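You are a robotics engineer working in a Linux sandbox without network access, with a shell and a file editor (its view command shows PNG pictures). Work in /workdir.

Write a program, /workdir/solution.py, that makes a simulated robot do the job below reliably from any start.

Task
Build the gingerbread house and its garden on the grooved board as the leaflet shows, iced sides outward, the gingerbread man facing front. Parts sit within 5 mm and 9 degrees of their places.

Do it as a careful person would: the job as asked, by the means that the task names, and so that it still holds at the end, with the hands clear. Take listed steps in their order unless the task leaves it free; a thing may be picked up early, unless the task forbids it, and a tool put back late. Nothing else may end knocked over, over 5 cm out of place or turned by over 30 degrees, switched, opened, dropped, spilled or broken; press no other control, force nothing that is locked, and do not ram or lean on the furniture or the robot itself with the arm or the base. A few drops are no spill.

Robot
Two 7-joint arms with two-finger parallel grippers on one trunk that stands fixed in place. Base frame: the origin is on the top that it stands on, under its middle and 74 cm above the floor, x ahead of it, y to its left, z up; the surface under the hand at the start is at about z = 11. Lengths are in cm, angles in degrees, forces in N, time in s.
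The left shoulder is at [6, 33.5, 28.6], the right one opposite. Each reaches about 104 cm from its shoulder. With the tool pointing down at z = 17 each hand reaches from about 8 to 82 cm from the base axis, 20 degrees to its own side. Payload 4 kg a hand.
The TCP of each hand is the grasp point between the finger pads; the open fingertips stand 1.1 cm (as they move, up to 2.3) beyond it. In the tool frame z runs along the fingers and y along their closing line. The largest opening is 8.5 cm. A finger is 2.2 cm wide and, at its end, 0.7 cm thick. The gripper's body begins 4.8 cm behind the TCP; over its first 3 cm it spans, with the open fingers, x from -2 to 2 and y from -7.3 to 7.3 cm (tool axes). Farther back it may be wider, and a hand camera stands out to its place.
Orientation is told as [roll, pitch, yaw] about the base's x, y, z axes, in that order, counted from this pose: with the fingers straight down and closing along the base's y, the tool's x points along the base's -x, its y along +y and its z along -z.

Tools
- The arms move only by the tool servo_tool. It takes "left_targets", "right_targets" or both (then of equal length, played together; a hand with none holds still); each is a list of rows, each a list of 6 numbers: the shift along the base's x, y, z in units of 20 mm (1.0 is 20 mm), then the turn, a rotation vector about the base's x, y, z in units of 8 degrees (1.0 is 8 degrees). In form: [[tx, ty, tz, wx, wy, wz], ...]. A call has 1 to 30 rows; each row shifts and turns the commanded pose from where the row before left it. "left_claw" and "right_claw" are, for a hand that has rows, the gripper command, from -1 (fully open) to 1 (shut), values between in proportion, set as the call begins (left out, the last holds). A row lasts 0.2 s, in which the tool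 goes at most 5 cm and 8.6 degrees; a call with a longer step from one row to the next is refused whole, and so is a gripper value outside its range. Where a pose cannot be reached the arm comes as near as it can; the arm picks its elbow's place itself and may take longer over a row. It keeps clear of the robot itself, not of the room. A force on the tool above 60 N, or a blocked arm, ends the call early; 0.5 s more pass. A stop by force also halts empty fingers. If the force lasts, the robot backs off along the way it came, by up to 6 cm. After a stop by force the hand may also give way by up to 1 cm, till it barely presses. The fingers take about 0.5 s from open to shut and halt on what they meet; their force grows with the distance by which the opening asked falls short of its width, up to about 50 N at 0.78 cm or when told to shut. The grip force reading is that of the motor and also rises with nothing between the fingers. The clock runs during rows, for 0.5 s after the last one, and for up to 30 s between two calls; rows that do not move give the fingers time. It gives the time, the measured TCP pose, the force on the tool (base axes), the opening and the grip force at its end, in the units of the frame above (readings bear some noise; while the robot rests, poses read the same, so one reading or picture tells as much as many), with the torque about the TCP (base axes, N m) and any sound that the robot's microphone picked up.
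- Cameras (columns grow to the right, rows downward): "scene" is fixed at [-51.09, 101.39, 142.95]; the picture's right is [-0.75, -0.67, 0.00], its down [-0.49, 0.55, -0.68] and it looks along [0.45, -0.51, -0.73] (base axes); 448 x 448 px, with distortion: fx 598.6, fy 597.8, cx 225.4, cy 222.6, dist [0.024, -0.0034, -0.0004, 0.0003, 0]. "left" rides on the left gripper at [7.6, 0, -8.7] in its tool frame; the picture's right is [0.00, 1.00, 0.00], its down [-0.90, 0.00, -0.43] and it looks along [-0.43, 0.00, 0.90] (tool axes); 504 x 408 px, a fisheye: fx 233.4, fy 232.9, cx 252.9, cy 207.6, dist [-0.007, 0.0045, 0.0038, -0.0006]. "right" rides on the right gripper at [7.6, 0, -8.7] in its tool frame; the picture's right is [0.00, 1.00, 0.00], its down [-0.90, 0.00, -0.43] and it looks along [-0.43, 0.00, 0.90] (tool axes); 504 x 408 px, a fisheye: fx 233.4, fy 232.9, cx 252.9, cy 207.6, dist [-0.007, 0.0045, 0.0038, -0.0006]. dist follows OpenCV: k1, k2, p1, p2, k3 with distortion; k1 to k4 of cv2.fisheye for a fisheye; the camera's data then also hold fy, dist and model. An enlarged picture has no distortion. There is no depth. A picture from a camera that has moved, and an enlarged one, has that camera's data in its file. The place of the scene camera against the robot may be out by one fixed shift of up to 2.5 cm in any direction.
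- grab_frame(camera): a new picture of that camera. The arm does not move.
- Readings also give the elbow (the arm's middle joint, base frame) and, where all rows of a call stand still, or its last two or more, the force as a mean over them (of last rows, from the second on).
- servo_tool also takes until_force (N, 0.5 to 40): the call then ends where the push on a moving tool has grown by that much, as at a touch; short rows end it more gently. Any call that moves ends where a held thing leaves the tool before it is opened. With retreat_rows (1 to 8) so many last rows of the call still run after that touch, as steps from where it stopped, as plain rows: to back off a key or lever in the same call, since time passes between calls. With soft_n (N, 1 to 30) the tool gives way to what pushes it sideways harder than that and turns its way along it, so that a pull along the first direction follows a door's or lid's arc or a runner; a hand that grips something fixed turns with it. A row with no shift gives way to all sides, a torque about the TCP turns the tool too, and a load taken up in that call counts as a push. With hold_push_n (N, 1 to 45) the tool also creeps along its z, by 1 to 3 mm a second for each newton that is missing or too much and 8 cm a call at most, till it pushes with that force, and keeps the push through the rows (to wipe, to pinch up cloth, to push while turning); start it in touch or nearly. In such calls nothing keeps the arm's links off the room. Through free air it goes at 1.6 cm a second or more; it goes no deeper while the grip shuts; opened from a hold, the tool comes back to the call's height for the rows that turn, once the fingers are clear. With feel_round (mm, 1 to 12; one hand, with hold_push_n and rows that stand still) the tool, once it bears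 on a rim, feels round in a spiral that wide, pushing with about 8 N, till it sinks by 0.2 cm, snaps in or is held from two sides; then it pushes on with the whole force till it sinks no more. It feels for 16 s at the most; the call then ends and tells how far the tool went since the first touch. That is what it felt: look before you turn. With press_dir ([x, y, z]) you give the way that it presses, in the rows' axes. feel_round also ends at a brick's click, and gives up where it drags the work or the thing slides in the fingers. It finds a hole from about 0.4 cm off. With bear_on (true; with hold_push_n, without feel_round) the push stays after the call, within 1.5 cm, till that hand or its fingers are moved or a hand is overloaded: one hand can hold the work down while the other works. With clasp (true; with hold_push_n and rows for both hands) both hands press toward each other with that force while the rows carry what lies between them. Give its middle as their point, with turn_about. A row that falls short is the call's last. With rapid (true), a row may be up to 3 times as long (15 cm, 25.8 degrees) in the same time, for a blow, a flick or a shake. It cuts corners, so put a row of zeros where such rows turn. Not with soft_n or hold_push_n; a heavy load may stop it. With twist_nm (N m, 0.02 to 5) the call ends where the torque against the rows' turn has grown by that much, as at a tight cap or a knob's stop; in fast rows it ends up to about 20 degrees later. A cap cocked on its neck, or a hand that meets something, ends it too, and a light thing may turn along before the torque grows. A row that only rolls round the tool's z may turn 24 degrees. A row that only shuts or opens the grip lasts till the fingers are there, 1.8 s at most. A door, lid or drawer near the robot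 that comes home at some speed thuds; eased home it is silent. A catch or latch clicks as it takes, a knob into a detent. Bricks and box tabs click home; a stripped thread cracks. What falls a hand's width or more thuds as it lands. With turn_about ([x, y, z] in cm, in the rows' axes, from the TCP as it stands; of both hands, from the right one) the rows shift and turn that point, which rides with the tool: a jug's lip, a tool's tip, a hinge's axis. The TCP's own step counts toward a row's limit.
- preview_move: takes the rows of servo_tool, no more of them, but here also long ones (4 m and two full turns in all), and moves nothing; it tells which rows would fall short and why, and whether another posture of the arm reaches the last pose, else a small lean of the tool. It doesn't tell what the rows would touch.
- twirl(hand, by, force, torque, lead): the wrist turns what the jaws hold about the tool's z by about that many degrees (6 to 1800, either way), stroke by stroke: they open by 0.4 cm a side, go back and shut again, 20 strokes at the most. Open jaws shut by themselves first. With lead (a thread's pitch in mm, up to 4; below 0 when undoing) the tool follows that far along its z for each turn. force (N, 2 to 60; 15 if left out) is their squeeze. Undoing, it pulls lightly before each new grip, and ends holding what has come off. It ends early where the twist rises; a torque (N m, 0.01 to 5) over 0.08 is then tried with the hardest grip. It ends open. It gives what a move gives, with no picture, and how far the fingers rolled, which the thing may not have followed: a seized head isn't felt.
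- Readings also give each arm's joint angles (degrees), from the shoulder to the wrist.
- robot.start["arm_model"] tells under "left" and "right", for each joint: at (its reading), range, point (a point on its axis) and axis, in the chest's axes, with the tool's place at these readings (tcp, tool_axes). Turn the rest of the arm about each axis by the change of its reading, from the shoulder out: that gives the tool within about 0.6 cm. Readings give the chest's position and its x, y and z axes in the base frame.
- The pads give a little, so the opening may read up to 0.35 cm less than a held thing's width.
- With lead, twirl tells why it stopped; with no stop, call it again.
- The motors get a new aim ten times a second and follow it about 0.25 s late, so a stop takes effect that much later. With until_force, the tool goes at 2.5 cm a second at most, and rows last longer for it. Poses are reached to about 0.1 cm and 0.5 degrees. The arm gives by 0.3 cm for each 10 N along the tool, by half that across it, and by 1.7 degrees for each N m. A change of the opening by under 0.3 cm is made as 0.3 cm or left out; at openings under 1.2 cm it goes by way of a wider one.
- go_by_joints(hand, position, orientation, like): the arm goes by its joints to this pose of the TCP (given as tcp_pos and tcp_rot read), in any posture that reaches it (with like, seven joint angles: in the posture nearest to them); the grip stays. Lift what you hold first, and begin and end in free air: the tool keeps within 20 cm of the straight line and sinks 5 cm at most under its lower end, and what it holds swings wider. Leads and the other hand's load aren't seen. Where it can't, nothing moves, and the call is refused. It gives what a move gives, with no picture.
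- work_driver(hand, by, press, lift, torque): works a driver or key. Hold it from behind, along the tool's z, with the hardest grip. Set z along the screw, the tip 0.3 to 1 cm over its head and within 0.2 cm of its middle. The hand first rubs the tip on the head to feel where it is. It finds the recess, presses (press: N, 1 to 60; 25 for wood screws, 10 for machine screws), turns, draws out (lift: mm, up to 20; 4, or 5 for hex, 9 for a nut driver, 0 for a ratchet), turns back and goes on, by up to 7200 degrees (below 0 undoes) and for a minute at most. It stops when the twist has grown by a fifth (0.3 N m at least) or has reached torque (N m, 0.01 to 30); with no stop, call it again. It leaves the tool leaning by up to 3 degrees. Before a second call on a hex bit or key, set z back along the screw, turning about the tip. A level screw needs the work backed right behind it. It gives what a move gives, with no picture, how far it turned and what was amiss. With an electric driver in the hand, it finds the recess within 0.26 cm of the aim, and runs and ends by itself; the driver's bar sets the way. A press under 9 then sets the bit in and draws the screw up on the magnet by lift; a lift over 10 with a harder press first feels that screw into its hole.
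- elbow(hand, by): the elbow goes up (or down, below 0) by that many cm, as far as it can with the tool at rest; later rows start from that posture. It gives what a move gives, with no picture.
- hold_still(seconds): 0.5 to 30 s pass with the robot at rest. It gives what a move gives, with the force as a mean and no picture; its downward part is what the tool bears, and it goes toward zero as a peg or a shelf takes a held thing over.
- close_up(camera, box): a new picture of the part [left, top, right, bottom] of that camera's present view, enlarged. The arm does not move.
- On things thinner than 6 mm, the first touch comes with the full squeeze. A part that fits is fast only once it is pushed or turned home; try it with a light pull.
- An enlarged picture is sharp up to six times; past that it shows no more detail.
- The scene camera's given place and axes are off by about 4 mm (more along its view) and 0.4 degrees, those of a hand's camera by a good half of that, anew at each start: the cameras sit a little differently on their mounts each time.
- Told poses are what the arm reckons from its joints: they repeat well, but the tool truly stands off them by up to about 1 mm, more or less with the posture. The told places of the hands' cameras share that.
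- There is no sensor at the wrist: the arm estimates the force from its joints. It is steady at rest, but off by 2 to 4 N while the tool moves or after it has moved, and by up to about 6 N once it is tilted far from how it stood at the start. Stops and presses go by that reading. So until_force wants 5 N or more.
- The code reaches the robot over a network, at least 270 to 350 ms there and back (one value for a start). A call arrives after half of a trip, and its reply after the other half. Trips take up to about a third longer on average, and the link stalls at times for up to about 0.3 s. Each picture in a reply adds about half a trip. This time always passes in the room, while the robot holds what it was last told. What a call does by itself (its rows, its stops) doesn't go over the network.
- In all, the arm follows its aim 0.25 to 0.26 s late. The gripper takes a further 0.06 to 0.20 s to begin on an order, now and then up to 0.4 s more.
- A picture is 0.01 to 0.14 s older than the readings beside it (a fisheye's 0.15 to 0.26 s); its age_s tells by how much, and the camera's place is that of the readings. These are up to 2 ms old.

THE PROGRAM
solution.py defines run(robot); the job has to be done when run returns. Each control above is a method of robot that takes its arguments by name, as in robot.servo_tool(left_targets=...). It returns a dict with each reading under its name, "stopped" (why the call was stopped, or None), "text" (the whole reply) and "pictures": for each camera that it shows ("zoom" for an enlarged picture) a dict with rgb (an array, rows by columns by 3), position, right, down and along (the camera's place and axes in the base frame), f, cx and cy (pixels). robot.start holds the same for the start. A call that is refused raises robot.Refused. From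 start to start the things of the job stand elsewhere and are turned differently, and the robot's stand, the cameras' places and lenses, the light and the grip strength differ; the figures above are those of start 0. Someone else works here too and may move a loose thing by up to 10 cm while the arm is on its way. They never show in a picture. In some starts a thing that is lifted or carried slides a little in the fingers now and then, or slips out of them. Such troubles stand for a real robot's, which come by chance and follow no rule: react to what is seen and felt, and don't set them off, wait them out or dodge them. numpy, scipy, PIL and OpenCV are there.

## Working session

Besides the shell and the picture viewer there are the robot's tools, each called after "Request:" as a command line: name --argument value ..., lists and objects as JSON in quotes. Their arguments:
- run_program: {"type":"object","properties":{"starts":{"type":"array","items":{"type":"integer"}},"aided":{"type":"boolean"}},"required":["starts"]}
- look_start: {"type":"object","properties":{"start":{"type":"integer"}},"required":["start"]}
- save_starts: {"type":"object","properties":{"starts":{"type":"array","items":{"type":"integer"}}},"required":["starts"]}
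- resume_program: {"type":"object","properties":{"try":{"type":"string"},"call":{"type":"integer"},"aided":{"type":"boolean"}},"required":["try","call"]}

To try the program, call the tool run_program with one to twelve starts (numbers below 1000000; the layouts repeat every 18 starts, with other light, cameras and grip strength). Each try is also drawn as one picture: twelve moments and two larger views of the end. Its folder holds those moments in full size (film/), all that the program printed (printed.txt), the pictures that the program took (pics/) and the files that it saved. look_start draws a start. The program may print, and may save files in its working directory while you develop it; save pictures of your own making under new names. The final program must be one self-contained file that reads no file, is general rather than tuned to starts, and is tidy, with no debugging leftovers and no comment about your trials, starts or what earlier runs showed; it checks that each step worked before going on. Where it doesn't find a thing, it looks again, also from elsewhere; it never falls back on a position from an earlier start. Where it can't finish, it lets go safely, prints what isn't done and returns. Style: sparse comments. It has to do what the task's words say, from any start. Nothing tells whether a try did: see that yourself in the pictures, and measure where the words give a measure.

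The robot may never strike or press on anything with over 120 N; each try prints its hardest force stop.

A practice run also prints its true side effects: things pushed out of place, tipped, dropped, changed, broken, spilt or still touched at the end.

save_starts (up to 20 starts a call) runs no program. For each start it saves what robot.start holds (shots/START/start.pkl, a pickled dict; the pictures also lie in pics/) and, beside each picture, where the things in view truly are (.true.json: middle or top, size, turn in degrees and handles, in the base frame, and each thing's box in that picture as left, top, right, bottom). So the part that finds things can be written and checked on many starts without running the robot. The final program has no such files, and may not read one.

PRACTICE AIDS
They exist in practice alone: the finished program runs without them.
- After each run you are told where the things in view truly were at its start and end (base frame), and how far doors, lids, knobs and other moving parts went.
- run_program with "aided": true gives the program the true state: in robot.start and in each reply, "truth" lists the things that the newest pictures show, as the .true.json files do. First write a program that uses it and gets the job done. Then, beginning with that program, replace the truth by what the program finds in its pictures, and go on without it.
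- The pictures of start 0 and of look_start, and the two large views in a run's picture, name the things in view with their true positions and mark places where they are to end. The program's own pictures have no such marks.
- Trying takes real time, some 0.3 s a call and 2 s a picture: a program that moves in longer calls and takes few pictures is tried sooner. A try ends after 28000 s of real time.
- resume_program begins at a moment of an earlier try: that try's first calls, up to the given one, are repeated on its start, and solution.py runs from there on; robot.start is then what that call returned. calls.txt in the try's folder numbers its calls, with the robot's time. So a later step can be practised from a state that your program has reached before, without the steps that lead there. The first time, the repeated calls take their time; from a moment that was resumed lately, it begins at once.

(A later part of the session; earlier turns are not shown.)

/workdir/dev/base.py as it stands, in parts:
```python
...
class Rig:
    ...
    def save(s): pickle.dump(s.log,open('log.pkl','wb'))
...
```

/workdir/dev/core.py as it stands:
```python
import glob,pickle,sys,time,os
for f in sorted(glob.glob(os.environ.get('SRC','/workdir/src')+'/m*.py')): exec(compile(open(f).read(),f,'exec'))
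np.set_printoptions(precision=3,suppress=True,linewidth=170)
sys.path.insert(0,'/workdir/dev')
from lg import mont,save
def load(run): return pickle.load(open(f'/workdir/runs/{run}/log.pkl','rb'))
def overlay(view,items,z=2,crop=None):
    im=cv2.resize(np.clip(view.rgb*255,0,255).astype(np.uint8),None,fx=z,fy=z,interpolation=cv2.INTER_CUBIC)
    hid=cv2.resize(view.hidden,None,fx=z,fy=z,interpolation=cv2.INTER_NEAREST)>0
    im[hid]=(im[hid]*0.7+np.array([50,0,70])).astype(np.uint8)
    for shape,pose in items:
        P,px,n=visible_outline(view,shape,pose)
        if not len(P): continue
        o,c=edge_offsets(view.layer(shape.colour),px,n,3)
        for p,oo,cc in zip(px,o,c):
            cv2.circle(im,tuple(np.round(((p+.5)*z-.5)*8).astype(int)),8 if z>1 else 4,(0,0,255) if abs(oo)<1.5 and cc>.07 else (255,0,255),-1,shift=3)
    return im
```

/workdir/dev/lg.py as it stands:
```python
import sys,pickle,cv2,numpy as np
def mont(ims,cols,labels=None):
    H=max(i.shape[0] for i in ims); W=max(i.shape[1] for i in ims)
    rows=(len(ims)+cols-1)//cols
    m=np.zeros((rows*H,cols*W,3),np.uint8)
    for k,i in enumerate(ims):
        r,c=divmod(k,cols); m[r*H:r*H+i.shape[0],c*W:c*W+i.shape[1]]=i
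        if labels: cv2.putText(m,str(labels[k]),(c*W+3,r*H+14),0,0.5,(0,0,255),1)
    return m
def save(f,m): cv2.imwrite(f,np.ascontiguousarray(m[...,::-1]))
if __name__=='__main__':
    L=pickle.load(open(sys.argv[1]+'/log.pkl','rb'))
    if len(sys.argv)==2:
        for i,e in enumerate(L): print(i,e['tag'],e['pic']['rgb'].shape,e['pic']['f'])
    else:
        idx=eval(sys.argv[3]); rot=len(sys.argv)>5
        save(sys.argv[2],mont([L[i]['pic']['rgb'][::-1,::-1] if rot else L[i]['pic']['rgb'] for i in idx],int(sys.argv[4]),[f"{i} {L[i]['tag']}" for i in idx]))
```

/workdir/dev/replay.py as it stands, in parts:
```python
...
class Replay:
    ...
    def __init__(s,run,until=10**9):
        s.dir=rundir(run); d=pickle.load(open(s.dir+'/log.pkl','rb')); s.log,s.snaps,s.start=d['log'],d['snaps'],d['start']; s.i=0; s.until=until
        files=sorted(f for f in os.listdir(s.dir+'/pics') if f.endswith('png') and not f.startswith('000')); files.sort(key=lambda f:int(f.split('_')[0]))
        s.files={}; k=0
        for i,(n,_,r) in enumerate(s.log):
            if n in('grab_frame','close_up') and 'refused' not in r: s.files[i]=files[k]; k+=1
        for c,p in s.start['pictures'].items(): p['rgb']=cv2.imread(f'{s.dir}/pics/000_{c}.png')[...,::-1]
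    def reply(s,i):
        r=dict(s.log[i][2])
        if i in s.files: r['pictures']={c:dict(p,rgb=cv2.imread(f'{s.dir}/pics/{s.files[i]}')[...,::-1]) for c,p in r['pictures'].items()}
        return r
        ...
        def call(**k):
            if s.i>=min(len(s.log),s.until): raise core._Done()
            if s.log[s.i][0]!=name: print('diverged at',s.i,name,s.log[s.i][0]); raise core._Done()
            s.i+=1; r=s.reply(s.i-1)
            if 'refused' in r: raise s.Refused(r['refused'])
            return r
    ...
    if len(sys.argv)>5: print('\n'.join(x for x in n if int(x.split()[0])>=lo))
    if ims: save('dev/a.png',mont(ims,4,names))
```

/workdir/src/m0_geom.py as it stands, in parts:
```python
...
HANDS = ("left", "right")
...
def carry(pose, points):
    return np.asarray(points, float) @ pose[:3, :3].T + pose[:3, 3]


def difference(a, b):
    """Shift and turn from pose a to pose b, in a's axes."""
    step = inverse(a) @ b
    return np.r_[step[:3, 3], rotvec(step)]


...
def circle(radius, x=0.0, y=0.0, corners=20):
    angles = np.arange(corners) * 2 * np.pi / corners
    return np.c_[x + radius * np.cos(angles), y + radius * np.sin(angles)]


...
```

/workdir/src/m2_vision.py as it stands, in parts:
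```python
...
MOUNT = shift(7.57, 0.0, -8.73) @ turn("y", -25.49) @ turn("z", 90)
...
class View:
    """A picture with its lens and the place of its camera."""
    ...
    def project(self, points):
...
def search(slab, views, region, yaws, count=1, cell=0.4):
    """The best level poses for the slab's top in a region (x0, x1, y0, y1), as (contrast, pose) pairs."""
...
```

```bash
cd /workdir; cat > dev/t.py <<'E'
# print calls: t.py run from to
from core import *
d=load(sys.argv[1]); lo,hi=int(sys.argv[2]),int(sys.argv[3]); full=len(sys.argv)>4
for i,(n,k,r) in enumerate(d['log'],1):
    if lo<=i<=hi:
        ks={a:(len(b) if isinstance(b,list) and 'targets' in a else (round((1-b)/2*8.5,2) if 'claw' in a else b)) for a,b in k.items()}
        print(i,n,ks)
        if full: print('    ',r.get('text',r))
        elif 'left_opening' in r:
            for h in HANDS:
                if h+'_targets' in k or k.get('hand')==h: print('    ',h,r[h+'_tcp_pos'],r[h+'_tcp_rot'],'o',r[h+'_opening'],'g',r[h+'_gripper_force'],'F',r[h+'_wrist_force'],r['stopped'] or '',r.get('heard') or '')
        elif 'refused' in r: print('    ',r)
E
python3 dev/t.py 021_start42 375 384; python3 dev/t.py 021_start43 208 238 | cut -c1-330; grep -n "sighted" runs/021_start42/notes.txt | awk -F: '$2+0>=375 && $2+0<=415'
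```

```text
375 close_up {'camera': 'right', 'box': [135, 19, 367, 251]}
376 servo_tool {'left_targets': 14, 'right_targets': 14, 'left_claw': 0.0, 'right_claw': 8.5}
     left [39.03, -9.77, 31.5] [0.1, -15.0, -90.3] o 0.0 g 39.8 F [0.8, -0.7, -0.1]  
     right [40.7, -42.87, 42.6] [0.0, -0.1, 165.2] o 8.52 g 0.1 F [1.1, 0.2, -1.7]  
377 grab_frame {'camera': 'left'}
378 servo_tool {'left_targets': 13, 'left_claw': 2.0}
     left [18.56, -30.62, 9.09] [0.1, -15.2, -89.9] o 2.01 g 0.1 F [1.1, 0.8, -0.4]  
379 grab_frame {'camera': 'left'}
380 servo_tool {'left_targets': 5}
     left [18.61, -31.72, 4.7] [0.1, -15.2, -89.9] o 2.01 g 0.0 F [0.9, 1.5, 0.0]  
381 servo_tool {'left_targets': 2, 'left_claw': 0.62}
     left [18.69, -31.8, 4.74] [0.0, -15.2, -89.8] o 0.8 g 32.1 F [0.0, 1.4, -0.5]  crash
382 servo_tool {'left_targets': 4}
     left [18.71, -31.73, 7.25] [0.0, -15.2, -89.8] o 0.8 g 32.0 F [0.1, -0.5, -1.7]  
383 servo_tool {'left_targets': 18}
     left [16.85, -0.51, 24.38] [-0.1, -0.1, 180.0] o 0.8 g 32.2 F [1.1, -0.4, 1.7]  
384 servo_tool {'right_targets': 11, 'right_claw': 8.5}
     right [24.36, -17.31, 33.19] [0.3, -35.1, 108.6] o 8.52 g 0.0 F [-0.8, -0.4, -0.3]  
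208 close_up {'camera': 'right', 'box': [84, 225, 180, 321]}
209 servo_tool {'left_targets': 8}
     left [31.58, -6.97, 33.24] [32.5, 7.0, -29.4] o 2.97 g 0.1 F [1.3, -1.1, 0.6]  
210 go_by_joints {'hand': 'left', 'position': [42.0, 19.0, 38.0], 'orientation': [0.0, -1.2722218725854067e-14, 180.0], 'like': [22.015492138077757, 9.757276537714946, 0.0, 82.26819273356872, -2.6319089393673225e-15, 87.97453072871633, -22.01549213807775]}
     left [41.97, 18.99, 37.99] [0.0, -0.1, 179.9] o 2.97 g 0.0 F [-1.1, -0.8, -0.3]  
211 go_by_joints {'hand': 'right', 'position': [42.0, -19.0, 38.0], 'orientation': [0.0, -1.2722218725854067e-14, 180.0], 'like': [22.01105328965246, 10.12523719641683, 0.0, 81.81593548260297, -2.6312705896568303e-15, 88.05882732098023, -22.011053289652466]}
     right [42.07, -18.92, 38.0] [0.3, 0.1, 179.9] o 8.51 g 0.1 F [0.4, -2.8, -0.1]  
212 servo_tool {'left_targets': 18, 'right_targets': 18, 'right_claw': 0.0, 'left_claw': 8.5}
     left [22.99, 9.6, 33.2] [0.0, -34.7, -116.9] o 8.49 g 0.0 F [-0.5, 0.7, 0.3]  
     right [8.74, -45.11, 17.94] [-0.4, -34.1, 64.7] o 0.0 g 35.9 F [0.4, -0.1, 0.0]  
213 grab_frame {'camera': 'right'}
214 servo_tool {'right_targets': 5, 'right_claw': 4.1}
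     right [3.36, -45.15, 9.0] [-0.4, -34.1, 64.8] o 4.12 g 0.1 F [-0.3, -0.2, -1.2]  
215 grab_frame {'camera': 'right'}
216 servo_tool {'right_targets': 5}
     right [4.52, -42.74, 5.31] [-0.3, -34.1, 64.7] o 4.12 g 0.0 F [-1.6, -1.2, 0.6]  
217 servo_tool {'right_targets': 2, 'right_claw': 2.67}
     right [4.54, -42.78, 5.22] [-0.3, -34.0, 64.7] o 2.65 g 0.0 F [0.0, -1.5, -0.9] stopped in row 2 (right hand): the held thing left the tool; the commanded pose is now the measured one crash
218 servo_tool {'right_targets': 3}
     right [4.54, -42.77, 5.22] [-0.3, -34.0, 64.7] o 2.65 g 0.2 F [0.0, -1.4, -0.9]  
219 servo_tool {'right_targets': 1, 'right_claw': 4.1}
     right [4.54, -42.78, 5.22] [-0.3, -34.0, 64.7] o 4.16 g 0.1 F [0.0, -1.5, -0.9]  
220 servo_tool {'right_targets': 2, 'right_claw': 2.65}
     right [4.54, -42.78, 5.22] [-0.3, -34.0, 64.7] o 2.65 g 0.0 F [0.0, -1.4, -0.9]  
221 servo_tool {'right_targets': 1, 'right_claw': 4.1}
     right [4.54, -42.78, 5.21] [-0.3, -34.0, 64.7] o 4.16 g 0.1 F [0.0, -1.4, -1.0]  
222 servo_tool {'right_targets': 2, 'right_claw': 2.58}
     right [4.54, -42.78, 5.21] [-0.3, -34.0, 64.7] o 2.55 g 0.0 F [0.0, -1.4, -1.0]  
223 servo_tool {'right_targets': 1, 'right_claw': 4.1}
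     right [4.54, -42.78, 5.21] [-0.3, -34.0, 64.7] o 4.16 g 0.1 F [0.0, -1.4, -0.9]  
224 servo_tool {'right_targets': 2, 'right_claw': 4.1}
     right [4.54, -42.78, 5.21] [-0.3, -34.0, 64.7] o 4.16 g 0.0 F [0.0, -1.4, -0.9]  
225 servo_tool {'right_targets': 5}
     right [3.46, -45.0, 8.97] [-0.4, -34.0, 64.8] o 4.16 g 0.0 F [1.9, 2.0, -0.5]  
226 go_by_joints {'hand': 'left', 'position': [42.0, 19.0, 38.0], 'orientation': [0.0, -1.2722218725854067e-14, 180.0], 'like': [22.015492138077757, 9.757276537714946, 0.0, 82.26819273356872, -2.6319089393673225e-15, 87.97453072871633, -22.01549213807775]}
     left [42.01, 18.99, 37.98] [0.0, -0.1, 179.9] o 8.49 g 0.1 F [1.4, -1.4, 1.4]  
227 servo_tool {'right_targets': 10}
     right [3.41, -44.97, 32.42] [-0.5, -33.9, 64.9] o 4.16 g 0.1 F [1.4, -0.1, 0.7]  
228 go_by_joints {'hand': 'right', 'position': [42.0, -19.0, 38.0], 'orientation': [0.0, -1.2722218725854067e-14, 180.0], 'like': [22.01105328965246, 10.12523719641683, 0.0, 81.81593548260297, -2.6312705896568303e-15, 88.05882732098023, -22.011053289652466]}
     right [6.66, -48.54, 32.8] [1.9, -28.8, 79.3] o 4.16 g 0.1 F [0.1, -0.5, 0.7] stopped (right hand): the arm was blocked (hand on something outside); the commanded pose is now the measured one 
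229 go_by_joints {'hand': 'left', 'position': [42.0, 19.0, 38.0], 'orientation': [0.0, -1.2722218725854067e-14, 180.0], 'like': [22.015492138077757, 9.757276537714946, 0.0, 82.26819273356872, -2.6319089393673225e-15, 87.97453072871633, -22.01549213807775]}
     left [41.99, 19.02, 37.99] [0.0, -0.1, -180.0] o 8.49 g 0.0 F [1.7, -1.8, 0.3]  
230 go_by_joints {'hand': 'right', 'position': [42.0, -19.0, 38.0], 'orientation': [0.0, -1.2722218725854067e-14, 180.0], 'like': [22.01105328965246, 10.12523719641683, 0.0, 81.81593548260297, -2.6312705896568303e-15, 88.05882732098023, -22.011053289652466]}
     right [7.02, -48.75, 32.88] [2.1, -28.4, 80.7] o 4.16 g 0.1 F [1.0, 0.3, 0.5] stopped (right hand): the arm was blocked; the commanded pose is now the measured one 
231 go_by_joints {'hand': 'left', 'position': [42.0, 19.0, 38.0], 'orientation': [0.0, -1.2722218725854067e-14, 180.0], 'like': [22.015492138077757, 9.757276537714946, 0.0, 82.26819273356872, -2.6319089393673225e-15, 87.97453072871633, -22.01549213807775]}
     left [41.99, 19.0, 37.99] [0.0, -0.1, 180.0] o 8.49 g 0.1 F [1.7, -1.7, 0.2]  
232 go_by_joints {'hand': 'right', 'position': [42.0, -19.0, 38.0], 'orientation': [0.0, -1.2722218725854067e-14, 180.0], 'like': [22.01105328965246, 10.12523719641683, 0.0, 81.81593548260297, -2.6312705896568303e-15, 88.05882732098023, -22.011053289652466]}
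     right [7.41, -48.93, 32.89] [2.3, -28.0, 81.7] o 4.16 g 0.2 F [1.1, 1.2, 0.2] stopped (right hand): the arm was blocked (hand on something outside); the commanded pose is now the measured one 
233 go_by_joints {'hand': 'left', 'position': [42.0, 19.0, 38.0], 'orientation': [0.0, -1.2722218725854067e-14, 180.0], 'like': [22.015492138077757, 9.757276537714946, 0.0, 82.26819273356872, -2.6319089393673225e-15, 87.97453072871633, -22.01549213807775]}
     left [41.99, 19.01, 37.99] [0.0, -0.1, 180.0] o 8.49 g 0.0 F [1.6, -1.7, 0.3]  
234 go_by_joints {'hand': 'right', 'position': [42.0, -19.0, 38.0], 'orientation': [0.0, -1.2722218725854067e-14, 180.0], 'like': [22.01105328965246, 10.12523719641683, 0.0, 81.81593548260297, -2.6312705896568303e-15, 88.05882732098023, -22.011053289652466]}
     right [8.25, -49.39, 32.97] [2.5, -27.2, 84.0] o 4.16 g 0.1 F [0.2, 0.8, 0.9] stopped (right hand): the arm was blocked; the commanded pose is now the measured one 
235 go_by_joints {'hand': 'left', 'position': [42.0, 19.0, 38.0], 'orientation': [0.0, -1.2722218725854067e-14, 180.0], 'like': [22.015492138077757, 9.757276537714946, 0.0, 82.26819273356872, -2.6319089393673225e-15, 87.97453072871633, -22.01549213807775]}
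     left [41.99, 19.01, 37.99] [0.0, -0.1, 180.0] o 8.49 g 0.1 F [1.7, -1.7, 0.3]  
236 go_by_joints {'hand': 'right', 'position': [42.0, -19.0, 38.0], 'orientation': [0.0, -1.2722218725854067e-14, 180.0], 'like': [22.01105328965246, 10.12523719641683, 0.0, 81.81593548260297, -2.6312705896568303e-15, 88.05882732098023, -22.011053289652466]}
     right [8.57, -49.5, 32.98] [2.4, -26.8, 85.1] o 4.16 g 0.1 F [-0.4, 0.8, -0.6] stopped (right hand): the arm was blocked; the commanded pose is now the measured one 
237 go_by_joints {'hand': 'left', 'position': [42.0, 19.0, 38.0], 'orientation': [0.0, -1.2722218725854067e-14, 180.0], 'like': [22.015492138077757, 9.757276537714946, 0.0, 82.26819273356872, -2.6319089393673225e-15, 87.97453072871633, -22.01549213807775]}
     left [41.99, 19.0, 37.99] [0.0, -0.1, 180.0] o 8.49 g 0.1 F [1.7, -1.7, 0.2]  
238 go_by_joints {'hand': 'right', 'position': [42.0, -19.0, 38.0], 'orientation': [0.0, -1.2722218725854067e-14, 180.0], 'like': [22.01105328965246, 10.12523719641683, 0.0, 81.81593548260297, -2.6312705896568303e-15, 88.05882732098023, -22.011053289652466]}
     right [8.83, -49.6, 32.99] [2.4, -26.3, 85.8] o 4.16 g 0.0 F [-0.4, -0.9, 1.8] stopped (right hand): the arm was blocked (forearm on something outside); the commanded pose is now the measured one 
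301:379 702s sighted 57/58
330:411 754s sighted 18/52
```

```bash
cd /workdir; cat > dev/pp.py <<'E'
# montage of the pictures of calls: pp.py run call call ... [crop x0,y0,x1,y1]
from replay import *
R=Replay(sys.argv[1]); ims=[]; names=[]; crop=os.environ.get('C')
for c in map(int,sys.argv[2:]):
    im=list(R.reply(c-1)['pictures'].values())[0]['rgb']
    if crop: x0,y0,x1,y1=map(int,crop.split(',')); im=im[y0:y1,x0:x1]
    ims.append(cv2.resize(im,None,fx=750/im.shape[1],fy=750/im.shape[1],interpolation=cv2.INTER_CUBIC)); names.append(str(c))
save('dev/a.png',mont(ims,2,names))
E
C=130,120,380,370 python3 dev/pp.py 021_start43 213 215; grep -E "^21[35] " runs/021_start43/notes.txt
```

```text
213 405s sighted 53/57
213 405s again (0.01 -0.07 -0.00)(0.0 0.0 0.0)
215 408s sighted 39/41
215 408s near (0.10 -0.02 0.00)(0.0 0.0 0.0)
```

View /workdir/dev/a.png

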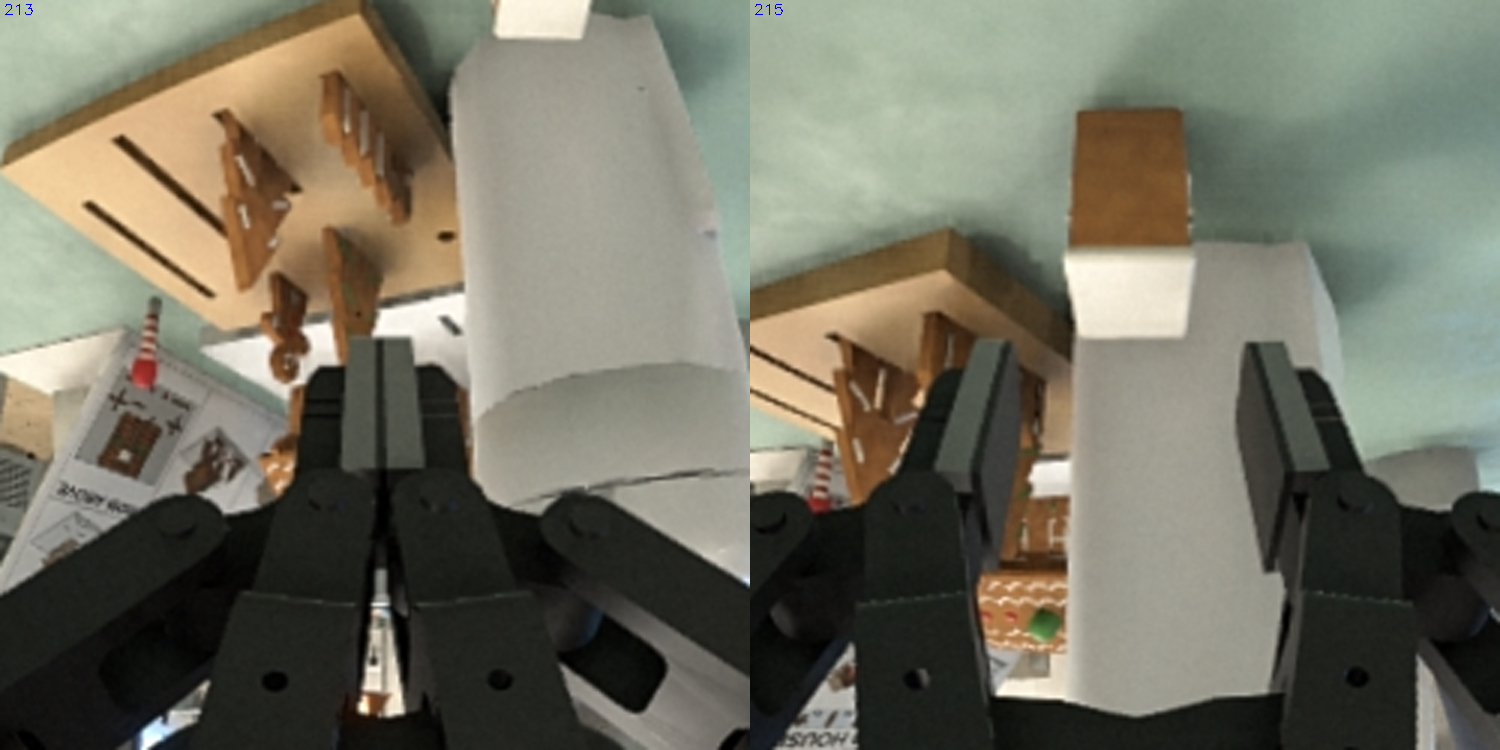

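View /workdir/runs/021_start43/film.png

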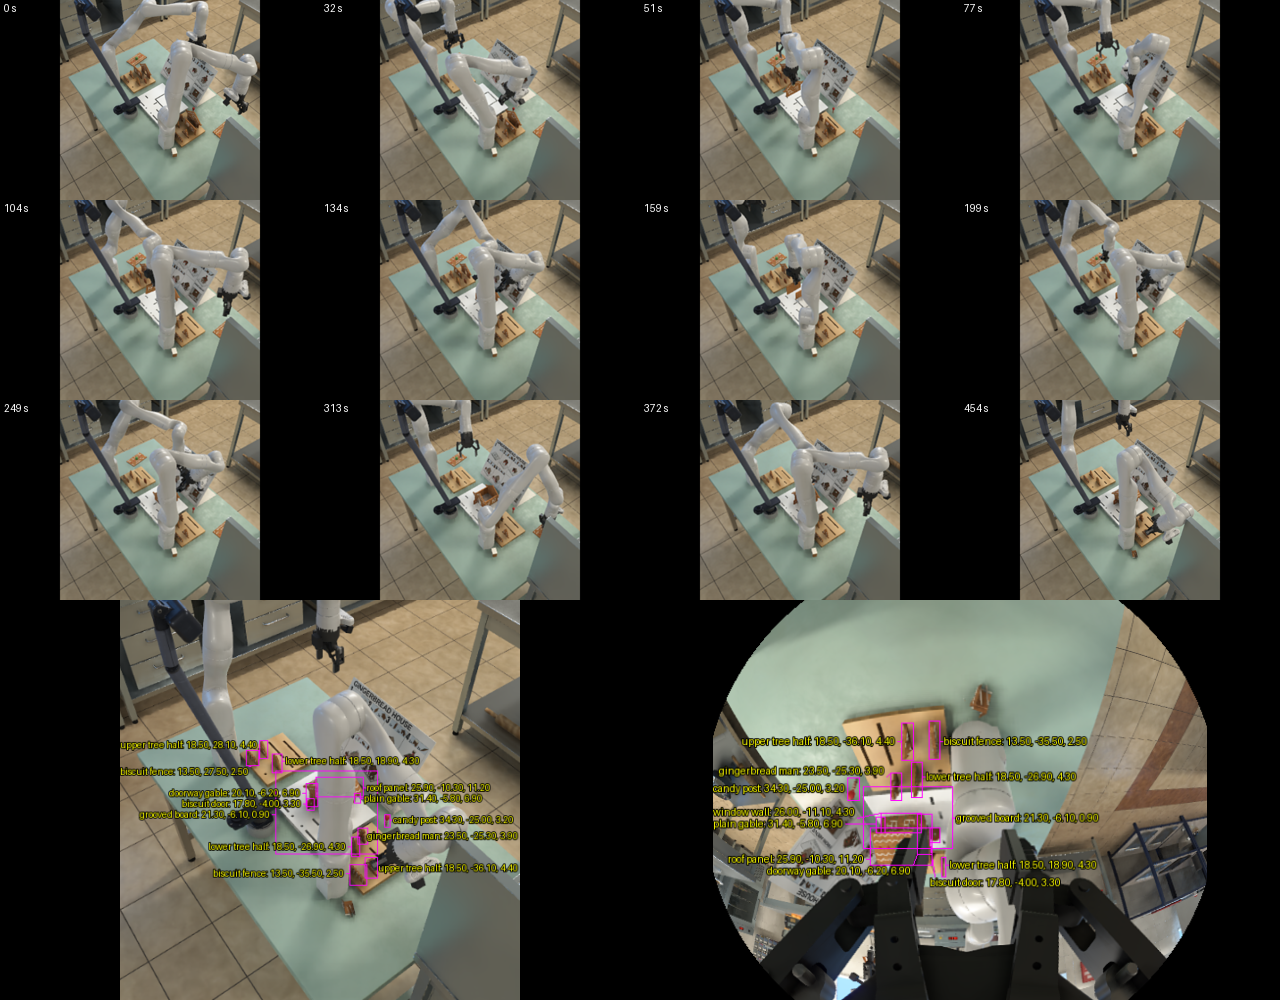

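```bash
cd /workdir; cat > dev/s5.py <<'E'
import sys,re,glob,collections
res=collections.defaultdict(list)
for f in sorted(sum((glob.glob(f'runs/{r}*/notes.txt') for r in sys.argv[1:]),[])):
    kind=None; first=True
    for l in open(f):
        w=l.split()
        if w[2]=='plan':
            kind=w[4]; first=True; z=list(map(float,re.search(r' z\(([^)]*)\)',l).group(1).split())); lean=round(__import__('math').degrees(__import__('math').acos(min(1,-z[2]))))
        if w[2]=='grip' and first:
            first=False; res[kind].append((f[5:8]+'_'+f.split('start')[1].split('/')[0],float(w[3]),float(w[4][:-1]),lean,'stopped' in l,'HEARD' in l,re.search(r'F\([^)]*\)',l).group(0)))
for k,v in res.items():
    print(k,len(v))
    if k in('chimney',): print('  ',' '.join(f"{r}:{o}/{g}N/l{le}{'S' if s else ''}{'H' if h else ''}" for r,o,g,le,s,h,F in v))
    else:
        c=collections.Counter((o,round(g)) for r,o,g,le,s,h,F in v); print('  ',' '.join(f'{o}/{g}N x{n}' for (o,g),n in sorted(c.items())))
        print('   odd:',' '.join(f"{r}:{o}/{g}N/l{le}{'S' if s else ''}{'H' if h else ''}{F}" for r,o,g,le,s,h,F in v if g>6 or g<2 or h))
E
python3 dev/s5.py 016 018 019 020 021
```

```text
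Traceback (most recent call last):
  File "/workdir/dev/s5.py", line 7, in <module>
    if w[2]=='plan':
       ~^^^
IndexError: list index out of range
```

```bash
cd /workdir; sed -i 's/        w=l.split()/        w=l.split()+["","",""]/' dev/s5.py; python3 dev/s5.py 018 019 020 021
```

```text
plain 28
   0.67/2N x1 0.67/3N x4 0.67/4N x4 0.68/2N x1 0.68/3N x10 0.68/4N x4 0.69/3N x3 0.69/4N x1
   odd: 
wall 56
   0.67/2N x1 0.67/3N x13 0.67/4N x4 0.68/2N x2 0.68/3N x25 0.68/4N x3 0.69/2N x1 0.69/3N x6 0.69/4N x1
   odd: 
doorway 41
   0.67/3N x4 0.67/4N x5 0.68/3N x16 0.68/4N x9 0.69/3N x3 0.69/4N x1 0.72/4N x3
   odd: 
door 28
   0.67/3N x1 0.67/4N x3 0.67/5N x2 0.68/3N x1 0.68/4N x8 0.69/4N x2 0.7/3N x1 0.71/4N x1 0.71/5N x1 0.72/4N x5 0.73/4N x2 0.73/5N x1
   odd: 
roof 60
   2.07/3N x3 2.07/4N x8 2.08/3N x5 2.08/4N x8 2.09/3N x4 2.09/4N x6 2.11/3N x1 2.11/4N x3 2.12/3N x2 2.12/4N x12 2.12/5N x1 2.13/3N x4 2.13/4N x3
   odd: 
chimney 28
   019_1:3.96/1.0N/l14 019_14:2.75/4.4N/l0 019_17:3.96/2.9N/l0 019_7:2.81/4.4N/l30 020_18:2.75/3.8N/l0 020_20:2.77/2.6N/l0 020_21:2.76/1.7N/l0 020_23:2.75/4.4N/l0 020_24:4.0/3.4N/l45 020_25:2.81/6.1N/l34 020_25:2.76/5.1N/l0 020_26:2.76/2.3N/l0 020_27:2.75/4.6N/l0 020_31:2.77/4.0N/l0 020_32:2.76/4.9N/l0 020_34:2.76/2.5N/l0 021_19:3.95/0.8N/l14 021_28:2.75/3.7N/l14 021_29:2.8/3.9N/l30 021_30:2.76/3.4N/l0 021_33:2.76/4.5N/l0 021_35:3.99/2.7N/l0 021_36:2.76/3.9N/l0 021_40:2.75/5.1N/l0 021_42:4.0/0.6N/l45 021_43:2.65/0.0N/l34SH 021_44:2.8/4.9N/l0 021_50:2.75/4.0N/l0
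lower 54
   0.67/3N x6 0.67/4N x10 0.67/5N x2 0.68/3N x8 0.68/4N x21 0.69/3N x3 0.69/4N x3 0.72/4N x1
   odd: 
upper 58
   0.67/2N x1 0.67/3N x15 0.67/4N x3 0.68/3N x25 0.68/4N x8 0.69/3N x4 0.69/4N x2
   odd: 
man 27
   1.99/5N x1 2.0/5N x3 2.03/5N x4 2.03/6N x2 2.04/4N x1 2.04/5N x7 2.04/6N x4 2.05/4N x1 2.05/5N x4
   odd: 021_44:2.04/6.2N/l0F(1.3 0.5 -0.3)
fence 83
   0.59/0N x5 0.59/1N x11 0.59/2N x1 0.65/1N x3 0.65/2N x3 0.67/3N x4 0.67/4N x7 0.67/5N x2 0.68/3N x3 0.68/4N x13 0.69/4N x3 0.69/5N x1 0.71/4N x3 0.72/3N x2 0.72/4N x7 0.72/5N x4 0.73/3N x1 0.73/4N x3 0.73/5N x1 0.8/32N x1 7.2/2N x1 7.2/3N x2 7.2/4N x1 7.21/0N x1
   odd: 021_42:0.8/32.1N/l14HF(0.0 1.4 -0.5) 021_42:0.65/1.3N/l14F(-2.8 0.3 2.5) 021_42:0.65/1.9N/l8F(-2.3 0.2 2.8) 021_42:0.59/1.4N/l8F(-2.7 0.7 1.5) 021_42:0.59/1.3N/l22F(-1.6 1.3 3.9) 021_42:0.59/1.0N/l8F(-0.5 0.4 3.2) 021_42:0.59/0.1N/l8F(1.6 0.6 0.8) 021_42:0.59/1.2N/l14F(-2.9 1.0 3.2) 021_42:0.59/1.1N/l14F(-1.3 -1.7 2.6) 021_42:0.59/1.0N/l14F(-1.2 0.5 3.2) 021_42:0.59/1.0N/l14F(-3.1 1.8 2.6) 021_42:0.65/1.2N/l14F(-1.1 0.5 2.5) 021_42:0.59/1.3N/l14F(-1.6 0.5 2.0) 021_42:0.59/1.6N/l8F(-1.6 -0.1 1.8) 021_42:0.65/1.7N/l22F(-2.7 -1.1 1.9) 021_42:0.59/0.8N/l8F(-1.7 0.9 3.0) 021_42:0.59/0.2N/l14F(0.5 0.4 1.4) 021_42:0.59/0.1N/l8F(1.1 1.5 -0.1) 021_42:0.59/0.5N/l8F(1.0 -0.7 2.0) 021_42:0.59/0.0N/l8F(0.0 0.5 0.4) 021_42:0.59/1.1N/l8F(1.9 0.6 2.1) 021_42:0.65/1.3N/l22F(-1.5 -1.0 0.9) 021_42:0.59/0.9N/l14F(-1.9 -0.1 2.8) 021_50:7.21/0.3N/l37F(0.3 1.4 -0.7)
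post 56
   1.63/4N x9 1.63/5N x3 1.64/3N x1 1.64/4N x2 1.64/5N x8 1.64/6N x1 1.65/4N x4 1.65/5N x2 1.66/4N x2 1.66/5N x2 1.67/4N x8 1.68/4N x7 1.68/5N x4 1.68/6N x2 1.69/4N x1
   odd: 
```

```bash
cd /workdir; cat > dev/pn.py <<'E'
# near pictures with the tool's mid-plane drawn: pn.py run call...
from replay import *
R=Replay(sys.argv[1]); ims=[]; names=[]; mounts=R.snaps[0]['mounts']
for c in map(int,sys.argv[2:]):
    (h,p),=R.reply(c-1)['pictures'].items(); v=View(p,mounts[h]); z=5; x0,y0,x1,y1=178,90,328,290
    im=cv2.resize(p['rgb'][y0:y1,x0:x1],None,fx=z,fy=z,interpolation=cv2.INTER_CUBIC).copy()
    for x,zz in [(1.1,s) for s in np.arange(-1,9,.5)]+[(s,6.85) for s in np.arange(-4,4,.5)]:
        q=(v.project(carry(v.tool,(x,0,zz)))+.5-(x0,y0))*z-.5; cv2.circle(im,tuple(np.round(q*8).astype(int)),12,(0,0,255),-1,shift=3)
    ims.append(im); names.append(str(c)); print(h,difference(MOUNT,mounts[h])*[1,1,1,57.3,57.3,57.3])
save('dev/a.png',mont(ims,2,names))
E
SRC=dev/old021 python3 dev/pn.py 021_start42 377 379
```

```text
left [ 0.088  0.356 -0.145  0.027 -0.248  0.032]
left [ 0.088  0.356 -0.145  0.027 -0.248  0.032]
```

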